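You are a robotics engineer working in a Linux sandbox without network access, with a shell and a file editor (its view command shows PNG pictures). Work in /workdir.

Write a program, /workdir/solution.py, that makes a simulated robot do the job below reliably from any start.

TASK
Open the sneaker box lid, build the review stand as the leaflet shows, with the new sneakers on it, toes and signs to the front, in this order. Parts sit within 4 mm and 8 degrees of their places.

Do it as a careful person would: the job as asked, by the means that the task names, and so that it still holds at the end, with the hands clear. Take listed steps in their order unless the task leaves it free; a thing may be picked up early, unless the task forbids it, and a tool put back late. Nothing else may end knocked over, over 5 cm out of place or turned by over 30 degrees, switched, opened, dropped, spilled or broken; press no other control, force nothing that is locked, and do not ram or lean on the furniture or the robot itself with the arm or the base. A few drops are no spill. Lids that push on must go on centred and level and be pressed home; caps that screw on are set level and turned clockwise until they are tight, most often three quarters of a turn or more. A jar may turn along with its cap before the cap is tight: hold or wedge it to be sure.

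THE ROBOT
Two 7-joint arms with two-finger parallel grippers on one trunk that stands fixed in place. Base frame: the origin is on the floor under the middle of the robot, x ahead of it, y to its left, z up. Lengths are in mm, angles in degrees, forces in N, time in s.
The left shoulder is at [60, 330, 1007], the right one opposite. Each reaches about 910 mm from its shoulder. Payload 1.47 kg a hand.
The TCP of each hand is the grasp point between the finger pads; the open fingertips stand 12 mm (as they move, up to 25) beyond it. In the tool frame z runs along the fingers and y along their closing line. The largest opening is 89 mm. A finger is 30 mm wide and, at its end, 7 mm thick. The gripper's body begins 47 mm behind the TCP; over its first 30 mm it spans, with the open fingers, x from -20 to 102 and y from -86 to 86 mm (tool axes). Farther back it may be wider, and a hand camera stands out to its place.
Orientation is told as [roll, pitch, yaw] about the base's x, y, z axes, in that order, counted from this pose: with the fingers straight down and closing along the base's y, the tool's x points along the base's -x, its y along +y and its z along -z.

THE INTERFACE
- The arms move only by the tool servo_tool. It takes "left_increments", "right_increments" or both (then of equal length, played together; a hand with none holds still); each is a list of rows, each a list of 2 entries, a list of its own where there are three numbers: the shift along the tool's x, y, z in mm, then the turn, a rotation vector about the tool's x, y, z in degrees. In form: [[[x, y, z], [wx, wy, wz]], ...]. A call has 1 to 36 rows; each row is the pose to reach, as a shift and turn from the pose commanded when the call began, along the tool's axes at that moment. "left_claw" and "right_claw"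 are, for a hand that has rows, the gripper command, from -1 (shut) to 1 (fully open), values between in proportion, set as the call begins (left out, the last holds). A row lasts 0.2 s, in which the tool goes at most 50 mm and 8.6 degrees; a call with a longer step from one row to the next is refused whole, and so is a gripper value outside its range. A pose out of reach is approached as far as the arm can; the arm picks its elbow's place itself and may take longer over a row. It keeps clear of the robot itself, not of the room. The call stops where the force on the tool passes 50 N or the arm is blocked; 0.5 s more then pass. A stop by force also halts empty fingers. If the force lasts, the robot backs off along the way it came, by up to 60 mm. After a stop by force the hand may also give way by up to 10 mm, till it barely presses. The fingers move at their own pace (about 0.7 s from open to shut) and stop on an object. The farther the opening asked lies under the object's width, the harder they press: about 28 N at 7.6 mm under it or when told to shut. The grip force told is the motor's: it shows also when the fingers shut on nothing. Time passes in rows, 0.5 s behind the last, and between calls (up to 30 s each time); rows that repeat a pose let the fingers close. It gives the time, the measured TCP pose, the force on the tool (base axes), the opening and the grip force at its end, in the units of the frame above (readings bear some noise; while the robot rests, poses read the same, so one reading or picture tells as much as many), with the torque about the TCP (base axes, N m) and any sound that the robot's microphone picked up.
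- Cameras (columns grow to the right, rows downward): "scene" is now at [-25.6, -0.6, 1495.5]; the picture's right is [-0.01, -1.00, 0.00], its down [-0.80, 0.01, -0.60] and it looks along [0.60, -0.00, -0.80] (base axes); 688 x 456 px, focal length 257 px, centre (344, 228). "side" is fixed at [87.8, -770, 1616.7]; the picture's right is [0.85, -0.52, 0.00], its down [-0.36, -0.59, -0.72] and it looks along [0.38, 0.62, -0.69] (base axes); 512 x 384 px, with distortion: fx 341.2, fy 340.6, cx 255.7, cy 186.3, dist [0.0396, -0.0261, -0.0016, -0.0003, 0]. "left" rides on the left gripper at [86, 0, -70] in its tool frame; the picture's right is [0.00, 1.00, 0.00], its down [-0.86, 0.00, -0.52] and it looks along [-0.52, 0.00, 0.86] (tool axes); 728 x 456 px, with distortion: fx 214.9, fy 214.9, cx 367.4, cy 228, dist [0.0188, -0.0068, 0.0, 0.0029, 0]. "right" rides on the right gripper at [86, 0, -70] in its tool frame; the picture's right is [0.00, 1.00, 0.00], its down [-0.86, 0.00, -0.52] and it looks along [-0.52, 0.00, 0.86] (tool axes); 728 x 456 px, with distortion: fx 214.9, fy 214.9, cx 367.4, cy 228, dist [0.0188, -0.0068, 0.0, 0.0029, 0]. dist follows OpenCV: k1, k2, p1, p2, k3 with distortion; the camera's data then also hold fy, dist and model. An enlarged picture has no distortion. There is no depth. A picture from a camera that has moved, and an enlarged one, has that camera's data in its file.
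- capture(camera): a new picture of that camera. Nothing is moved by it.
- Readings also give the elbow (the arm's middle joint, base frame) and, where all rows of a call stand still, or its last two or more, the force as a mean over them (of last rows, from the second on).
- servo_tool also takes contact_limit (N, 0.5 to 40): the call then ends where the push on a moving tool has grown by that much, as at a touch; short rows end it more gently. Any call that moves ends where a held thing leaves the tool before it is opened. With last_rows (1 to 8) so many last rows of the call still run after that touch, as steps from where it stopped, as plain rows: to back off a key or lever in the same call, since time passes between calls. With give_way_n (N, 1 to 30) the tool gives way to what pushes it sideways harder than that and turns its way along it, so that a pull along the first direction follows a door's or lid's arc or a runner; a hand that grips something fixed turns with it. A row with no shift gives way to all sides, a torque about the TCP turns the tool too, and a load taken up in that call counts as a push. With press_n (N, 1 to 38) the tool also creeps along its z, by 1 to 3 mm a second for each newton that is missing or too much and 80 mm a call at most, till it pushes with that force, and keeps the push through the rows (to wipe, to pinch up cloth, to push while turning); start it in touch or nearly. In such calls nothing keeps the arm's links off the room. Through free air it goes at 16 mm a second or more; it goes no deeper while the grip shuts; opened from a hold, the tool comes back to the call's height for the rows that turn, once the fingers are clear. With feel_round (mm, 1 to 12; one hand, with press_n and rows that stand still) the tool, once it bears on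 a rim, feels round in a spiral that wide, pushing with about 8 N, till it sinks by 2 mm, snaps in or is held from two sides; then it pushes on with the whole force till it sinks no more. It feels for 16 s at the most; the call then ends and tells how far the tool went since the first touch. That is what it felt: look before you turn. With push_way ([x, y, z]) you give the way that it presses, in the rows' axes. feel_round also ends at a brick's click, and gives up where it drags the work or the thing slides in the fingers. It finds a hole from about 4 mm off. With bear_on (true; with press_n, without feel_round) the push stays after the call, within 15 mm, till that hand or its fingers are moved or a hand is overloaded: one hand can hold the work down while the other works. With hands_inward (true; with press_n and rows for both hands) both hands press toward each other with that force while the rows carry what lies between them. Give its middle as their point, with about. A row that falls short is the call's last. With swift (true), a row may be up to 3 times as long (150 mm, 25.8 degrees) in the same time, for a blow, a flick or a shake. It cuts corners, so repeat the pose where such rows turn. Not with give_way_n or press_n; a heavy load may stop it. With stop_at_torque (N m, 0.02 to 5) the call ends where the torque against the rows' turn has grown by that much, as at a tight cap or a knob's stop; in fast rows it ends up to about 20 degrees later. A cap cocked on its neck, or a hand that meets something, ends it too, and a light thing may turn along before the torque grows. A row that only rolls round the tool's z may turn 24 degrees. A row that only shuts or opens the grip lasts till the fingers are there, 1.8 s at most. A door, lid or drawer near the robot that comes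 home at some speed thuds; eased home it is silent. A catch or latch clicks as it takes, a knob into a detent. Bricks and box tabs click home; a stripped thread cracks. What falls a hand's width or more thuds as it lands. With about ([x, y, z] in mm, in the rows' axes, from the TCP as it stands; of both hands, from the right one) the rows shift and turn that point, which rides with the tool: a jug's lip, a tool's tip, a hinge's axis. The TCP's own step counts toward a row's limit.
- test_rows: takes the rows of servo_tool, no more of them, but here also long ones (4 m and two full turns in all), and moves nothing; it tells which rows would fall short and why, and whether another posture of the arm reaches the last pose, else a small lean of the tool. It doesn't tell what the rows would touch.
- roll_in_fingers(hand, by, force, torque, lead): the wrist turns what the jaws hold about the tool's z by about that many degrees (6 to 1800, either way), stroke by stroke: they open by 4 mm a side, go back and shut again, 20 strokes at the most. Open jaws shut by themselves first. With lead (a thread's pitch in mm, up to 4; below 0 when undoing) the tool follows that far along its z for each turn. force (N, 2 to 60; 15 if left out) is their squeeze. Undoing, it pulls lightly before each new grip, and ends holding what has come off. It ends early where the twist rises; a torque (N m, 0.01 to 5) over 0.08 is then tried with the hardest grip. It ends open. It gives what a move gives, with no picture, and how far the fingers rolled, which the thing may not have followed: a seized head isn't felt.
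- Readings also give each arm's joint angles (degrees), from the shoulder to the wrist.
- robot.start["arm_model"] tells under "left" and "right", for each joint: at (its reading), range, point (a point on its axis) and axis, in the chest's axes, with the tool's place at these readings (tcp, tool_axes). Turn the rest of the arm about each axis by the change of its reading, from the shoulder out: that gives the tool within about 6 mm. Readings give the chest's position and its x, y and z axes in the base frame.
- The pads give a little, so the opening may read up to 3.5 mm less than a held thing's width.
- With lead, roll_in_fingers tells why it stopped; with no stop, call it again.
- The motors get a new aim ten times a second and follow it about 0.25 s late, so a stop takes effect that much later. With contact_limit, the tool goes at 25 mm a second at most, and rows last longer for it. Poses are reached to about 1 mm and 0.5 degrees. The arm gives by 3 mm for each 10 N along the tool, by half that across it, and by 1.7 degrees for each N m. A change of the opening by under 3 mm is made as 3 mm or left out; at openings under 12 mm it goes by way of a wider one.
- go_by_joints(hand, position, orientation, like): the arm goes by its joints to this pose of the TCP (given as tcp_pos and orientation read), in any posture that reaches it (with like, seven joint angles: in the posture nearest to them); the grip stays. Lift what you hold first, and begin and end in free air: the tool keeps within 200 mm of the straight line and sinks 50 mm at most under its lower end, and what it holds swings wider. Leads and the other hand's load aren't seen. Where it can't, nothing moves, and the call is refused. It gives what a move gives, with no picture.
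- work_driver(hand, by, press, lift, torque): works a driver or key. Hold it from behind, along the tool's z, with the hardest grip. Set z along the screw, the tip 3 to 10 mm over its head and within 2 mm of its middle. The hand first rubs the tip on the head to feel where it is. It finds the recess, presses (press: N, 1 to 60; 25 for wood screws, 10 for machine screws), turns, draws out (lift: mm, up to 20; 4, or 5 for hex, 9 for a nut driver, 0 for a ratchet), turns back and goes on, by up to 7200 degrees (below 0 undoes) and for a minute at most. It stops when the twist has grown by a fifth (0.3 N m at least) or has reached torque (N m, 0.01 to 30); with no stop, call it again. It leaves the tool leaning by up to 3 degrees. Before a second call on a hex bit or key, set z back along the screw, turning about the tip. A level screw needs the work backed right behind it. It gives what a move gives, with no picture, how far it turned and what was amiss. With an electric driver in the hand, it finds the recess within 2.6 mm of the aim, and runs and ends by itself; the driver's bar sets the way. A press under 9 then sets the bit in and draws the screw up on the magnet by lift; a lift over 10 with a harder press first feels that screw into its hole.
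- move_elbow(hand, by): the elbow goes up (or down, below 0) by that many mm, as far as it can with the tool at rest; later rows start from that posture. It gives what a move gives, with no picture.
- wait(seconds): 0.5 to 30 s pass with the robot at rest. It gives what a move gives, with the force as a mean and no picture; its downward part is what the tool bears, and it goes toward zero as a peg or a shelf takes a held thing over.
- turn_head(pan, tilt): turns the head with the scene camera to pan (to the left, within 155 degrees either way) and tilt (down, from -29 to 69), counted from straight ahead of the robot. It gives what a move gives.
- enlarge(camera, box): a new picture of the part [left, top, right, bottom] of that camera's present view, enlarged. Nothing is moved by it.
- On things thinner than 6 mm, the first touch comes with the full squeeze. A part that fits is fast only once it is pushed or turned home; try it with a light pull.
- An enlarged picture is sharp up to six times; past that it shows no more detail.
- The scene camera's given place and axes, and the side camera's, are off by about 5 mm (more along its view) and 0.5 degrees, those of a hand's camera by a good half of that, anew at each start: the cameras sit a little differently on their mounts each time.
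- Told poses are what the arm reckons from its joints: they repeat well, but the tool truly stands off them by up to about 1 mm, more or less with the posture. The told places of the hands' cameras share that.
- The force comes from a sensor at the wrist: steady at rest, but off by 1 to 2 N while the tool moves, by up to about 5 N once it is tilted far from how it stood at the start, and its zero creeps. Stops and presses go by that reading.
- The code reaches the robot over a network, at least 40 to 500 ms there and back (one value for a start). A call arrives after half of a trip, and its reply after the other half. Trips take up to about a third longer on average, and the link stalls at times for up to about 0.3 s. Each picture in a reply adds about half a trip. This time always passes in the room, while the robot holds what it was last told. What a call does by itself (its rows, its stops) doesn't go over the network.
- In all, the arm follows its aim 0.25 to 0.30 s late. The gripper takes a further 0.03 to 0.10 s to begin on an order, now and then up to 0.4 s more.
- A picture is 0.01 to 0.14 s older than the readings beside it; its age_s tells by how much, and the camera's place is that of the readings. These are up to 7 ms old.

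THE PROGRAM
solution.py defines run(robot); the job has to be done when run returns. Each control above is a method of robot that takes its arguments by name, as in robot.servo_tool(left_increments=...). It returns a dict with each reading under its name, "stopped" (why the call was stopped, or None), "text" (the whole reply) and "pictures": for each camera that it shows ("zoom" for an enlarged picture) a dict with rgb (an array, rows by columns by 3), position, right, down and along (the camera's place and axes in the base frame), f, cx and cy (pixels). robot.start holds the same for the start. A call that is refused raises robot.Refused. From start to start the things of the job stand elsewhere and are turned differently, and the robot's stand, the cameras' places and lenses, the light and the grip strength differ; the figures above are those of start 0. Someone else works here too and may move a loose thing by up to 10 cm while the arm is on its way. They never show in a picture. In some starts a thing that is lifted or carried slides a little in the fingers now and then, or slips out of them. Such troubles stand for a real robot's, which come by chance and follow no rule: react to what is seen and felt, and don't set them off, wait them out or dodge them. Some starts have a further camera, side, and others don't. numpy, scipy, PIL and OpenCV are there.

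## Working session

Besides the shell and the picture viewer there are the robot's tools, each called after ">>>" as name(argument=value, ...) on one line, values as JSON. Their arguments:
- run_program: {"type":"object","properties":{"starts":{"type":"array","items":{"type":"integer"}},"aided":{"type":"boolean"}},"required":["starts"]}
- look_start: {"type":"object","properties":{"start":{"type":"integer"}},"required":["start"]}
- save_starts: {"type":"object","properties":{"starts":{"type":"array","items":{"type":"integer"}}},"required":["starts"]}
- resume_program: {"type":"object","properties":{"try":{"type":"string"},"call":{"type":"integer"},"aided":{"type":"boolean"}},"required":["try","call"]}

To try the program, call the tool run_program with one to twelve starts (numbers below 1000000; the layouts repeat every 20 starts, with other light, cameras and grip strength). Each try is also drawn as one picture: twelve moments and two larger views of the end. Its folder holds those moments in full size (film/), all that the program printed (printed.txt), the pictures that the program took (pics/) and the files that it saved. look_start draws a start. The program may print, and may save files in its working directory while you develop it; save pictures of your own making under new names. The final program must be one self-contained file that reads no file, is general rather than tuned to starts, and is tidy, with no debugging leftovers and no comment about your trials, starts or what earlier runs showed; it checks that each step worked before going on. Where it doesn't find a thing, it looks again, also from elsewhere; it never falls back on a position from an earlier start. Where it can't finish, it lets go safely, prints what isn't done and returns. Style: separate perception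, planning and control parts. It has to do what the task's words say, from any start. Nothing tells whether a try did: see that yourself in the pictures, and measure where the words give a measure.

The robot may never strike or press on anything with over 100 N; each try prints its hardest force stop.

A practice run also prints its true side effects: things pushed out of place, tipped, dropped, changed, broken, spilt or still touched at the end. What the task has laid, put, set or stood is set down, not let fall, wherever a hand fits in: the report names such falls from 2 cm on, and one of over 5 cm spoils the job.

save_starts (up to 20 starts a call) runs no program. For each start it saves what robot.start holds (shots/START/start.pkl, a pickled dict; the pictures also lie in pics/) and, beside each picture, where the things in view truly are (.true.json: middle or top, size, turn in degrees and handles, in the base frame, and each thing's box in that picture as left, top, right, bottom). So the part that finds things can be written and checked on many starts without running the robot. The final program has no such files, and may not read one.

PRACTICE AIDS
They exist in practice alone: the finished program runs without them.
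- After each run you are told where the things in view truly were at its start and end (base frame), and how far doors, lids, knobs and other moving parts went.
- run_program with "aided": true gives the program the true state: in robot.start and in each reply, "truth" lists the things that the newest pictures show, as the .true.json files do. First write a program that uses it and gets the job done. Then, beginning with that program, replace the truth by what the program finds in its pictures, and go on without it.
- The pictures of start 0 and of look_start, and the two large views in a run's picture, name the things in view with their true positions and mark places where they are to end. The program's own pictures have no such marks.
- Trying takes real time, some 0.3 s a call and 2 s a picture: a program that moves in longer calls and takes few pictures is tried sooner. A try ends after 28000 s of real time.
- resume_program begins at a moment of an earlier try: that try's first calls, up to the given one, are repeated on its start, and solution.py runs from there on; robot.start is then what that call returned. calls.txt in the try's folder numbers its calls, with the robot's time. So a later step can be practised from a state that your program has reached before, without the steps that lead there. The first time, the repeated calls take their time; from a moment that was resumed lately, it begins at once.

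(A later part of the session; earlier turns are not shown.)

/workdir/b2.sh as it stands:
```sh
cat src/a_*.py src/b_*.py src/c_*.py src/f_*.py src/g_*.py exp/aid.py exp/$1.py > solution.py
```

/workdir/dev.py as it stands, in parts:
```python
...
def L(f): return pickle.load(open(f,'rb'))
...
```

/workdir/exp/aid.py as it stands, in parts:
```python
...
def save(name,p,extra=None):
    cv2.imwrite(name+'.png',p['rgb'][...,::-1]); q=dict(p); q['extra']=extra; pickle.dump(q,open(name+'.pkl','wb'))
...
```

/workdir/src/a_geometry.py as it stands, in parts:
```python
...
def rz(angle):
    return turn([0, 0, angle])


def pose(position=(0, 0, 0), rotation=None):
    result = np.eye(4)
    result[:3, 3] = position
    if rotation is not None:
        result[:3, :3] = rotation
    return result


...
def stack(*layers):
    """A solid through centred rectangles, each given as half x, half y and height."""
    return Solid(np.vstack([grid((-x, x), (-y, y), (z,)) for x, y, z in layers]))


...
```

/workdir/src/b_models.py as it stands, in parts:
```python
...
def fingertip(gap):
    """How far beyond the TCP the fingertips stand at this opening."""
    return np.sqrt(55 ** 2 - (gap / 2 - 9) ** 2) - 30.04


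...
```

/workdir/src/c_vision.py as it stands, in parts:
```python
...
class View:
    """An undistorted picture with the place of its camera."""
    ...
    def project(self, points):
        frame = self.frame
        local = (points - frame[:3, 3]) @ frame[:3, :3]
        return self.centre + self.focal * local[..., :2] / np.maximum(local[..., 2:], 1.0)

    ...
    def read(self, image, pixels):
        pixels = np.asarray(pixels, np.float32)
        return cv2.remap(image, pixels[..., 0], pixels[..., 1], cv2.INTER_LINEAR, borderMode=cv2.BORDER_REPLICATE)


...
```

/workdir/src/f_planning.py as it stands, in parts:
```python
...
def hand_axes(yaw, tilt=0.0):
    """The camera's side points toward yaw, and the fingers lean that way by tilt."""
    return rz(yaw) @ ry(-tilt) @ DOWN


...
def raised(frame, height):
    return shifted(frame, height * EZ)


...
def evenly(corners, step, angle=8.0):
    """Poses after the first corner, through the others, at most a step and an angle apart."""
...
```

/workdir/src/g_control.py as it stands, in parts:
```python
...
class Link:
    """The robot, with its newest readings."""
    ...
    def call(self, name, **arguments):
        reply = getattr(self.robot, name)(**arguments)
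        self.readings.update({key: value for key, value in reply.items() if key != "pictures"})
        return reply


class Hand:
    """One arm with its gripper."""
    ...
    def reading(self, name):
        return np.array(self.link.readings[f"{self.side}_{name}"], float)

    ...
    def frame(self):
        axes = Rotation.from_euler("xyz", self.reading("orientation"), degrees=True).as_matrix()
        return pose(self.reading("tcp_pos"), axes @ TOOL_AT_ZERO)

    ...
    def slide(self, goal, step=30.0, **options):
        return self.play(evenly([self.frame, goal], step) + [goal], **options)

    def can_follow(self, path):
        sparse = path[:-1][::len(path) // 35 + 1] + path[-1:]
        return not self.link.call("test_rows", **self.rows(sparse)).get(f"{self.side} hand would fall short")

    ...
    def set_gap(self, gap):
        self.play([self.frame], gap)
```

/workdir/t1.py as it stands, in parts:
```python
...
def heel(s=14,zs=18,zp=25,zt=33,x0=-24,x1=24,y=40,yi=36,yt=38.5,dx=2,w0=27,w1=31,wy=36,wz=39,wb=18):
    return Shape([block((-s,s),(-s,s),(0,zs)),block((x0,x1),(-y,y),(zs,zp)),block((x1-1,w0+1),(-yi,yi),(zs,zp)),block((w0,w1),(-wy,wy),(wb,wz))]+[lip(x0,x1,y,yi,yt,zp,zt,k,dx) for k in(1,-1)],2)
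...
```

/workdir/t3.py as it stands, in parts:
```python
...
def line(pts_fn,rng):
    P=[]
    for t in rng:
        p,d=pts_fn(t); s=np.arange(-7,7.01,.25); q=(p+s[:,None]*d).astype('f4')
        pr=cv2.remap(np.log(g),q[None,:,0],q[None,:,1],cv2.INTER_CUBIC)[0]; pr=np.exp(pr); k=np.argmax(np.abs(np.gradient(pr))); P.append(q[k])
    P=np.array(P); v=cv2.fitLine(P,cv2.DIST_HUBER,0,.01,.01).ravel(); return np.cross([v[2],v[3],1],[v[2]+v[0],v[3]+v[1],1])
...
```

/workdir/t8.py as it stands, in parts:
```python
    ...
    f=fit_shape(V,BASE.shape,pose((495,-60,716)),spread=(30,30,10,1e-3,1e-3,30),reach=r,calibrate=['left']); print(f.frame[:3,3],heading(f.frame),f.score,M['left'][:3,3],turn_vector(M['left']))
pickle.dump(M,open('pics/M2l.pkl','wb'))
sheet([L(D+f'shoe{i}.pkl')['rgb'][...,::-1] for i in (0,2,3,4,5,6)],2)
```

View /workdir/pics/m1.png

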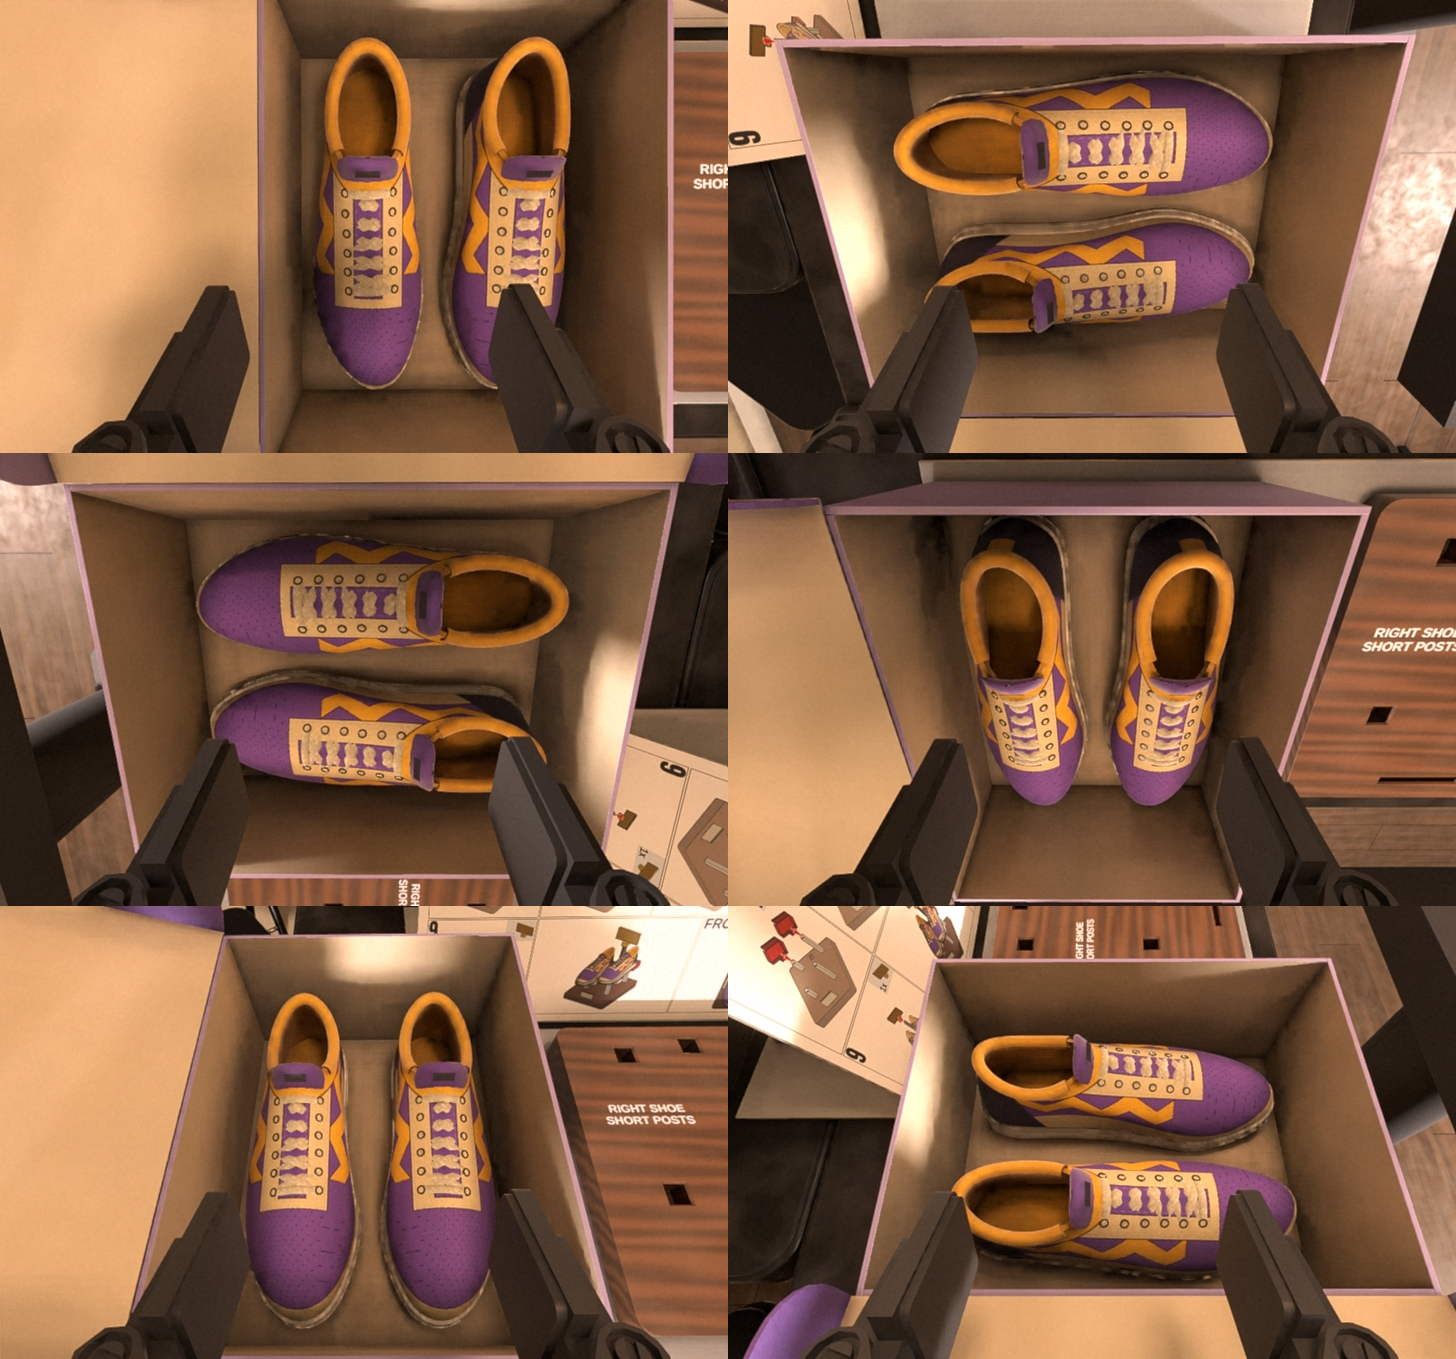

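```bash
cd /workdir && cat > t9.py <<'E'
from dev import *
M=L('pics/M2l.pkl'); V=[View(L(f'runs/012_start2/shoe{i}.pkl'),'left',M) for i in range(7)]
xs=np.arange(130,-130,-.5); ys=np.arange(50,-50,-.5); X,Y=np.meshgrid(xs,ys,indexing='ij'); zs=np.arange(8,95,1.)
out=[]
for c,use in (((495.8,287.2,718.5),(0,2,3,4,5)),((495.8,185.2,718.5),(1,2,3,4,5))):
    cost=[];cols=[]
    for z in zs:
        P=np.stack([X,Y,np.full_like(X,z)],-1)+c
        I=np.array([V[i].read(V[i].level,V[i].project(P)) for i in use]); I2=I-np.array([cv2.GaussianBlur(a,(0,0),8) for a in I])
        d=np.sort(np.abs(I2-np.median(I2,0)).sum(-1),0)[:-1].sum(0); cost.append(cv2.GaussianBlur(d,(0,0),3)); cols.append(V[use[0]].read(V[use[0]].rgb,V[use[0]].project(P)))
    k=cv2.medianBlur(np.argmin(cost,0).astype('u1'),5); Z=zs[k]; O=np.take_along_axis(np.array(cols),k[None,...,None].astype(int),0)[0]
    out+=[O[...,::-1],cv2.applyColorMap((Z*2.7).astype('u1'),cv2.COLORMAP_JET)]
    if not len(out)>2: Z0=Z
for y in (0,10,22,24,30): print(y,[int(Z0[int((130-x)*2),int((50-y)*2)]) for x in range(120,-125,-10)]);print(-y,[int(Z0[int((130-x)*2),int((50+y)*2)]) for x in range(120,-125,-10)])
im=cv2.resize(np.hstack(out),None,fx=2,fy=2,interpolation=cv2.INTER_CUBIC)
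for x in range(-120,130,20): cv2.line(im,(0,(130-x)*4),(20,(130-x)*4),(255,255,255),1); cv2.putText(im,str(x),(0,(130-x)*4-2),0,.4,(255,255,255))
cv2.imwrite('pics/m1.png',im)
E
python3 t9.py
```

```text
0 [94, 8, 28, 66, 48, 54, 77, 87, 81, 85, 79, 76, 74, 72, 69, 68, 67, 64, 64, 61, 59, 53, 29, 18, 93]
0 [94, 8, 28, 66, 48, 54, 77, 87, 81, 85, 79, 76, 74, 72, 69, 68, 67, 64, 64, 61, 59, 53, 29, 18, 93]
10 [82, 94, 26, 35, 52, 63, 55, 61, 46, 77, 76, 72, 70, 68, 66, 65, 63, 62, 61, 57, 51, 15, 30, 87, 90]
-10 [89, 79, 8, 66, 62, 67, 72, 86, 86, 79, 75, 73, 70, 69, 67, 66, 65, 64, 63, 60, 58, 57, 43, 93, 83]
22 [94, 90, 94, 70, 72, 70, 72, 73, 91, 67, 64, 61, 65, 60, 59, 57, 56, 54, 57, 33, 21, 12, 94, 79, 94]
-22 [82, 76, 94, 71, 68, 68, 69, 73, 74, 67, 65, 63, 63, 61, 60, 59, 59, 57, 59, 56, 46, 36, 94, 92, 89]
24 [89, 90, 94, 94, 65, 65, 67, 94, 89, 91, 64, 94, 65, 61, 58, 56, 57, 80, 54, 32, 8, 92, 94, 94, 90]
-24 [65, 79, 94, 94, 68, 68, 70, 72, 76, 66, 65, 63, 61, 60, 60, 58, 58, 57, 59, 54, 39, 33, 94, 94, 88]
30 [94, 86, 93, 82, 75, 91, 89, 90, 87, 88, 94, 93, 91, 54, 53, 50, 75, 72, 42, 26, 73, 57, 94, 85, 91]
-30 [60, 81, 94, 65, 94, 68, 19, 62, 58, 55, 56, 52, 54, 53, 53, 53, 54, 58, 45, 26, 28, 80, 94, 94, 93]
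```

View /workdir/pics/m1.png

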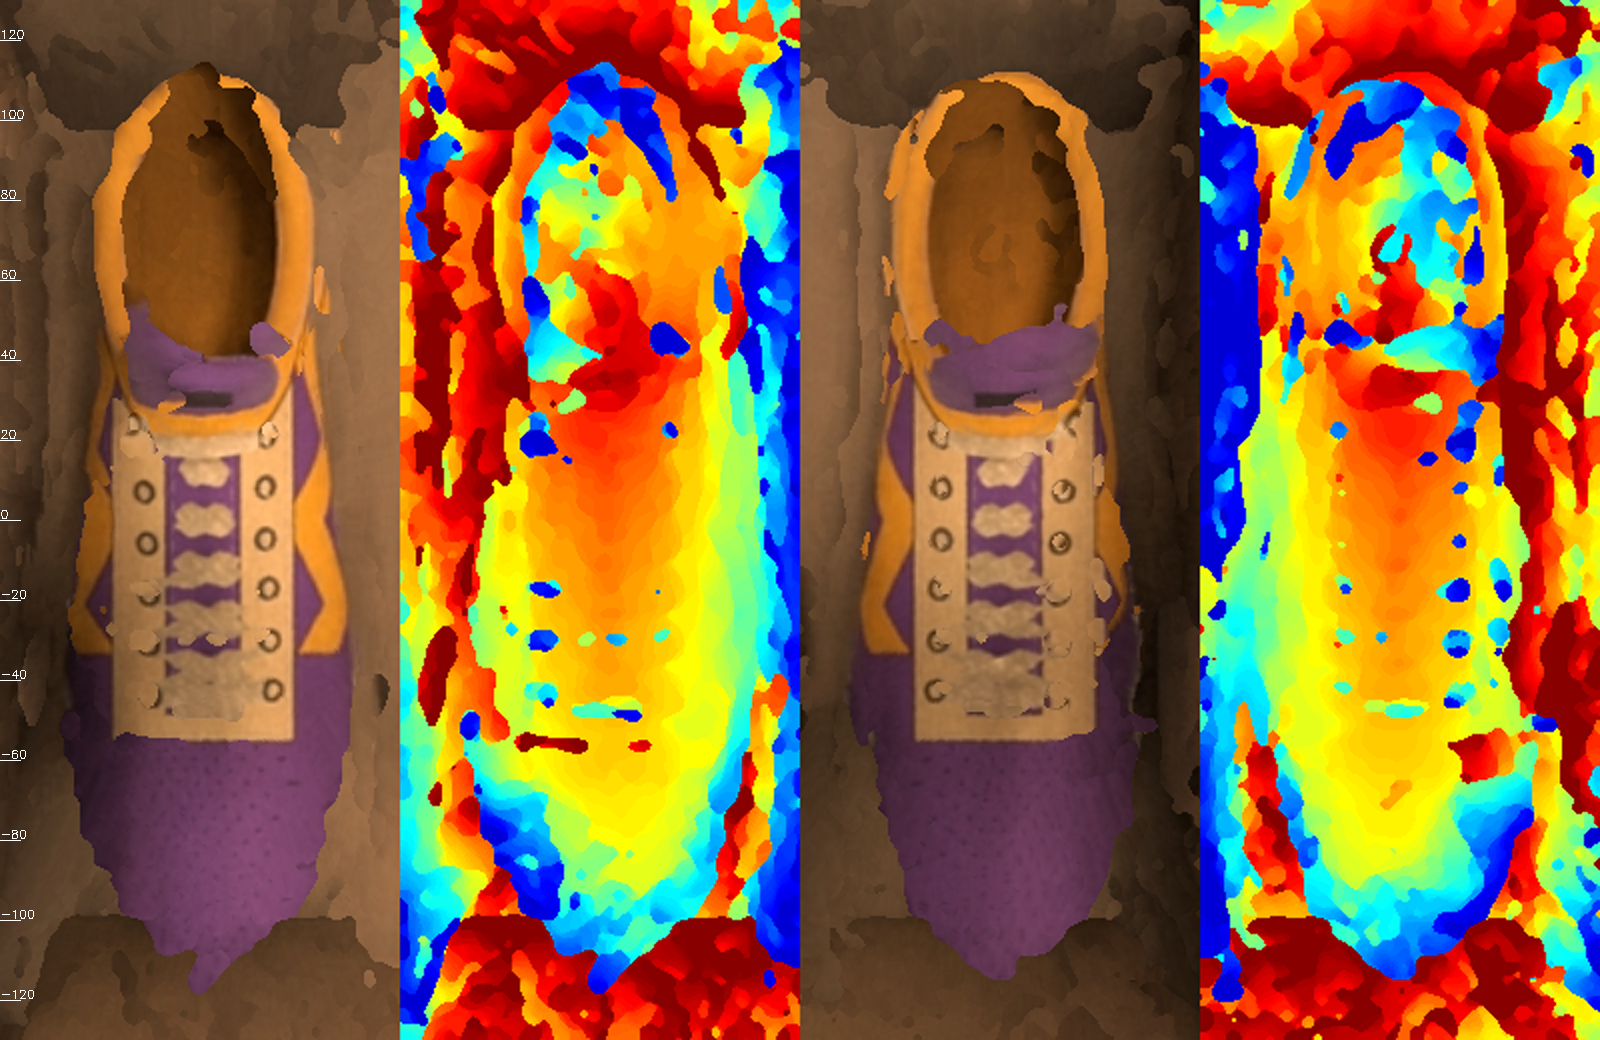

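```bash
cd /workdir
cat > exp/e9.py <<'E'
def run(robot):
    link=Link(robot); H=Hand(link,'left'); print(list(robot.start)[-4:])
    def tr(n,name):
        r=link.call('enlarge',camera='left',box=[60,0,668,380]); save(n,r['pictures']['zoom'],(H.frame,H.gap))
        return [(q['centre'],q['yaw'],q['tilt']) for q in r['truth'] if q['name']==name]
    S=pose((495,287,719)); n='right trail sneaker'
    H.set_gap(0)
    for p in ((70,0),(68,-24),(10,0)):
        T=S@pose((*p,125),hand_axes(0)); H.slide(T); st=H.slide(raised(T,-85),3,contact_limit=3); print('probe',p,H.frame[2,3]-fingertip(0)-719,bool(st)); H.slide(T)
    for i,(xx,z,tilt) in enumerate(((68,48,0),(62,42,25))):
        G=S@pose((xx,-23.5,z+14),hand_axes(0,tilt)); G=G@pose((0,0,14-fingertip(8)))
        H.slide(raised(G,50),gap=30); f0=H.reading('wrist_force'); q0=H.reading('ft_torque'); st=H.slide(G,4,contact_limit=4); print('down',st,H.frame[:3,3]-G[:3,3])
        H.set_gap(0); print('grip',H.gap,H.reading('wrist_force')-f0,tr(f'g{i}',n))
        for dz in (20,60):
            H.slide(raised(G,dz),5); print('lift',dz,H.gap,H.reading('wrist_force')-f0,(H.reading('ft_torque')-q0)*10,tr(f'l{i}_{dz}',n))
        link.call('wait',seconds=8); print(tr(f'w{i}',n))
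        H.slide(raised(G,0),4,contact_limit=6); print(H.frame[:3,3]-G[:3,3]); H.set_gap(30); H.slide(raised(G,60),10); q=tr(f'd{i}',n); print('put',q)
        S=pose((*q[0][0][:2],719),rz(q[0][1]-180))
E
sh b2.sh e9
```

```text
(no output)
```

>>> resume_program(try="runs/012_start2", call=42, aided=true)

```text
start 2: the program ran to its end; ended at 142 s after 41 calls; force stops 0; side effects: none; picture: runs/013_start2/film.png
truly, at the start (base frame, mm): sneaker box lid middle [495.0, 221.0, 831.0], turned to -0.0 degrees (shut 0.0, open 165.0); stand base middle [495.0, -60.0, 728.0], turned -90.0 degrees; short stand post middle [615.0, -231.0, 741.0], turned 180.0 degrees; short stand post middle [517.0, -549.0, 741.0], turned -25.0 degrees; heel rest middle [481.0, -285.0, 735.0], turned -90.0 degrees; toe rest middle [390.0, -290.0, 732.0], turned -90.0 degrees; long stand post middle [613.0, -340.0, 761.0], turned -90.0 degrees; long stand post middle [613.0, -390.0, 761.0], turned -90.0 degrees; heel rest middle [692.0, -410.0, 729.0], turned -76.0 degrees; toe rest middle [419.0, -512.0, 732.0], turned -31.0 degrees; sign mast middle [613.0, -490.0, 811.0], turned -90.0 degrees; title sign middle [551.0, -325.0, 749.0], turned -90.0 degrees; score plate middle [547.0, -485.0, 738.0], turned -90.0 degrees
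truly, at the end (base frame, mm): sneaker box lid middle [496.0, 460.0, 872.0], turned to 165.0 degrees (shut 0.0, open 165.0); stand base middle [495.0, -60.0, 728.0], turned -90.0 degrees; short stand post middle [615.0, -231.0, 741.0], turned 179.0 degrees; short stand post middle [517.0, -549.0, 741.0], turned -26.0 degrees; heel rest middle [481.0, -285.0, 735.0], turned -90.0 degrees; toe rest middle [390.0, -290.0, 732.0], turned -90.0 degrees; right trail sneaker middle [501.0, 272.0, 763.0], turned 167.0 degrees; long stand post middle [613.0, -340.0, 761.0], turned -90.0 degrees; long stand post middle [613.0, -390.0, 761.0], turned -90.0 degrees; heel rest middle [692.0, -410.0, 729.0], turned -76.0 degrees; toe rest middle [419.0, -512.0, 732.0], turned -31.0 degrees; left trail sneaker middle [495.0, 185.0, 763.0], turned 180.0 degrees; sign mast middle [613.0, -490.0, 811.0], turned -90.0 degrees; title sign middle [551.0, -325.0, 749.0], turned -90.0 degrees; score plate middle [547.0, -485.0, 738.0], turned -90.0 degrees; sneaker box middle [495.0, 236.0, 775.0], turned -90.0 degrees
truly, parts that move: sneaker box lid turns from 0 (shut) to 165 (open) degrees: -0 at the start, -0 to 165 on the way, 165 at the end
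['head pan, tilt', 'truth', 'pictures', 'arm_model']
probe (70, 0) 160.18136013499782 False
probe (68, -24) 123.18136013499782 False
probe (10, 0) 90.88136013499786 True
down stopped in row 2 (left hand): the force on the tool changed by as much as was asked; the commanded pose now lies on the row's line, as far along as the tool got [-35.3  26.   43.9]
grip 0.0 [-0.2 -0.2 -1.1] [([495.0, 287.0, 763.0], 180.0, 0)]
lift 20 0.0 [ 0.1 -0.2 -1. ] [-0.2  0.5  0.1] [([495.0, 287.0, 763.0], 180.0, 0)]
lift 60 0.0 [-0.1 -0.2 -0.8] [-0.3  0.2  0.1] [([495.0, 287.0, 763.0], 180.0, 0)]
[([495.0, 287.0, 763.0], 180.0, 0)]
[-29.8  25.   41.5]
put [([496.0, 286.0, 763.0], 178.0, 0)]
down stopped in row 2 (left hand): the force on the tool changed by as much as was asked; the commanded pose now lies on the row's line, as far along as the tool got [-16.6  23.   49.9]
grip 0.0 [-1.1 -0.4 -2.2] [([499.0, 273.0, 763.0], 168.0, 0)]
lift 20 0.0 [-1.1  0.6  0.2] [0.2 0.  0.2] [([499.0, 273.0, 762.0], 168.0, 0)]
lift 60 0.0 [-2.8 -0.2 -0.9] [-0.2  0.3  0.3] [([501.0, 272.0, 763.0], 167.0, 0)]
[([501.0, 272.0, 763.0], 167.0, 0)]
[-12.8  20.8  48.1]
put [([501.0, 272.0, 763.0], 167.0, 0)]
```

```bash
cd /workdir && cat > exp/e10.py <<'E'
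def run(robot):
    link=Link(robot); H=Hand(link,'left'); print(robot.start['text'][:900])
    T=pose((565,287,900),hand_axes(0)); print(H.can_follow(evenly([H.frame,T],30)),link.readings['text'][:700])
    H.slide(T); print(link.readings['text'][:1200])
E
sh b2.sh e10
```

```text
(no output)
```

>>> resume_program(try="runs/012_start2", call=42)

```text
start 2: the program ran to its end; ended at 85 s after 2 calls; force stops 0; side effects: none; picture: runs/014_start2/film.png
truly, at the start (base frame, mm): sneaker box lid middle [495.0, 221.0, 831.0], turned to -0.0 degrees (shut 0.0, open 165.0); stand base middle [495.0, -60.0, 728.0], turned -90.0 degrees; short stand post middle [615.0, -231.0, 741.0], turned 180.0 degrees; short stand post middle [517.0, -549.0, 741.0], turned -25.0 degrees; heel rest middle [481.0, -285.0, 735.0], turned -90.0 degrees; toe rest middle [390.0, -290.0, 732.0], turned -90.0 degrees; long stand post middle [613.0, -340.0, 761.0], turned -90.0 degrees; long stand post middle [613.0, -390.0, 761.0], turned -90.0 degrees; heel rest middle [692.0, -410.0, 729.0], turned -76.0 degrees; toe rest middle [419.0, -512.0, 732.0], turned -31.0 degrees; sign mast middle [613.0, -490.0, 811.0], turned -90.0 degrees; title sign middle [551.0, -325.0, 749.0], turned -90.0 degrees; score plate middle [547.0, -485.0, 738.0], turned -90.0 degrees
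truly, at the end (base frame, mm): sneaker box lid middle [495.0, 461.0, 872.0], turned to 165.0 degrees (shut 0.0, open 165.0); stand base middle [495.0, -60.0, 728.0], turned -90.0 degrees; short stand post middle [615.0, -231.0, 741.0], turned 179.0 degrees; short stand post middle [517.0, -549.0, 741.0], turned -26.0 degrees; heel rest middle [480.0, -285.0, 735.0], turned -90.0 degrees; toe rest middle [390.0, -290.0, 732.0], turned -90.0 degrees; right trail sneaker middle [495.0, 287.0, 763.0], turned 180.0 degrees; long stand post middle [613.0, -340.0, 761.0], turned -90.0 degrees; long stand post middle [613.0, -390.0, 761.0], turned -90.0 degrees; heel rest middle [692.0, -410.0, 729.0], turned -76.0 degrees; toe rest middle [419.0, -512.0, 732.0], turned -31.0 degrees; left trail sneaker middle [495.0, 185.0, 763.0], turned 180.0 degrees; sign mast middle [613.0, -490.0, 811.0], turned -90.0 degrees; title sign middle [551.0, -325.0, 749.0], turned -90.0 degrees; score plate middle [547.0, -485.0, 738.0], turned -90.0 degrees; sneaker box middle [495.0, 236.0, 775.0], turned -90.0 degrees
truly, parts that move: sneaker box lid turns from 0 (shut) to 165 (open) degrees: -0 at the start, -0 to 165 on the way, 165 at the end
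clock: 83.8
left_tcp_pos: [533.8, 267.9, 943.1]
left_orientation: [0.6, 16.7, 153.7]
left_wrist_force: [-0.5, 0.4, -0.3]
left_ft_torque: [-0.06, -0.07, 0.0]
left_finger_gap: 74.8
left_grip_force: 0.0
left_joint angles: [173.4, -18.5, -167.6, 96.0, -176.4, -50.5, 156.4]
left_elbow: [201.9, 334.8, 1268.1]
left hand out of reach, approached as far as the arm can: row 11 (row 11: joint 1, 5 at its end (1 is at the shoulder); short by 4.0 mm and 3.0 degrees)
right_tcp_pos: [400.0, -400.2, 1120.4]
right_orientation: [-0.1, 0.0, -179.8]
right_wrist_force: [-0.1, 0.1, -0.1]
right_ft_torque: [-0.01, -0.02, 0.0]
right_finger_gap: 88.7
right_grip_force: 0.1
right_joint angles: [-10.8, -24.2, -0.7, 115.3, -0.1, 89.0, -11.6]
right_elbow: [-11.1, -317.1, 1296.2]
left joints allow a turn about the tool's z of: [330.0, -20.0]
chest position: [0.1, -0.0, 1006.7]
chest axes: [[1.0, -0.0001, 0.0], [0.0001,
False left hand would fall short: row 1, 2, 3, 4 (row 1: joint 1, 5 at its end (1 is at the shoulder); short by 11.0 mm and 6.0 degrees; another posture of the arm reaches the last pose)
clock: 85.0
left_tcp_pos: [534.8, 270.4, 940.6]
left_orientation: [1.1, 15.9, 155.3]
left_wrist_force: [-0.6, 0.4, -0.1]
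left_ft_torque: [-0.05, -0.07, 0.0]
left_finger_gap: 74.8
left_grip_force: 0.1
left_joint angles: [174.4, -19.5, -169.0, 95.0, -176.4, -51.4, 157.6]
left_elbow: [205.8, 333.9, 1266.1]
left hand out of reach, approached as far as the arm can: row 1 (row 1: joint 1, 5 at its end (1 is at the shoulder); short by 11.0 mm and 6.0 degrees)
right_tcp_pos: [400.2, -399.9, 1120.3]
right_orientation: [-0.1, 0.0, -179.8]
right_wrist_force: [-0.1, 0.2, 0.0]
right_ft_torque: [-0.02, -0.01, 0.0]
right_finger_gap: 88.7
right_grip_force: 0.1
right_joint angles: [-10.8, -24.2, -0.7, 115.2, -0.1, 89.0, -11.6]
right_elbow: [-11.1, -317.1, 1296.2]
left joints allow a turn about the tool's z of: [330.0, -20.0]
chest position: [0.1, -0.0, 1006.7]
chest axes: [[1.0, 0.0, 0.0], [0.0, 1.0, 0.0], [0.0, 0.0, 1.0]]
head pan, tilt: [1.9, 52.1]
```

```bash
cd /workdir && cat runs/014_start2/printed.txt | cut -c1-400 | grep -v "^right_"
```

```text
clock: 83.8
left_tcp_pos: [533.8, 267.9, 943.1]
left_orientation: [0.6, 16.7, 153.7]
left_wrist_force: [-0.5, 0.4, -0.3]
left_ft_torque: [-0.06, -0.07, 0.0]
left_finger_gap: 74.8
left_grip_force: 0.0
left_joint angles: [173.4, -18.5, -167.6, 96.0, -176.4, -50.5, 156.4]
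left_elbow: [201.9, 334.8, 1268.1]
left hand out of reach, approached as far as the arm can: row 11 (row 11: joint 1, 5 at its end (1 is at the shoulder); short by 4.0 mm and 3.0 degrees)
left joints allow a turn about the tool's z of: [330.0, -20.0]
chest position: [0.1, -0.0, 1006.7]
chest axes: [[1.0, -0.0001, 0.0], [0.0001,
False left hand would fall short: row 1, 2, 3, 4 (row 1: joint 1, 5 at its end (1 is at the shoulder); short by 11.0 mm and 6.0 degrees; another posture of the arm reaches the last pose)
clock: 85.0
left_tcp_pos: [534.8, 270.4, 940.6]
left_orientation: [1.1, 15.9, 155.3]
left_wrist_force: [-0.6, 0.4, -0.1]
left_ft_torque: [-0.05, -0.07, 0.0]
left_finger_gap: 74.8
left_grip_force: 0.1
left_joint angles: [174.4, -19.5, -169.0, 95.0, -176.4, -51.4, 157.6]
left_elbow: [205.8, 333.9, 1266.1]
left hand out of reach, approached as far as the arm can: row 1 (row 1: joint 1, 5 at its end (1 is at the shoulder); short by 11.0 mm and 6.0 degrees)
left joints allow a turn about the tool's z of: [330.0, -20.0]
chest position: [0.1, -0.0, 1006.7]
chest axes: [[1.0, 0.0, 0.0], [0.0, 1.0, 0.0], [0.0, 0.0, 1.0]]
head pan, tilt: [1.9, 52.1]
```

```bash
cd /workdir && ls && ls src exp runs && wc -l src/* && cat b2.sh
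```

```text
b.sh
b2.sh
dev.py
exp
meas.py
mont.py
pics
runs
shots
show_truth.py
solution.py
src
start0
t1.py
t2.py
t3.py
t4.py
t5.py
t6.py
t7.py
t8.py
t9.py
exp:
aid.py
e1.py
e10.py
e2.py
e3.py
e4.py
e5.py
e6.py
e7.py
e8.py
e9.py
lib.py

runs:
002_start0
003_start2
004_start2
005_start2
006_start2
007_start2
008_start2
009_start2
010_start2
011_start2
012_start2
013_start2
014_start2

src:
a_geometry.py
b_models.py
c_vision.py
f_planning.py
g_control.py
  205 src/a_geometry.py
  131 src/b_models.py
  150 src/c_vision.py
  220 src/f_planning.py
   77 src/g_control.py
  783 total
cat src/a_*.py src/b_*.py src/c_*.py src/f_*.py src/g_*.py exp/aid.py exp/$1.py > solution.py
```

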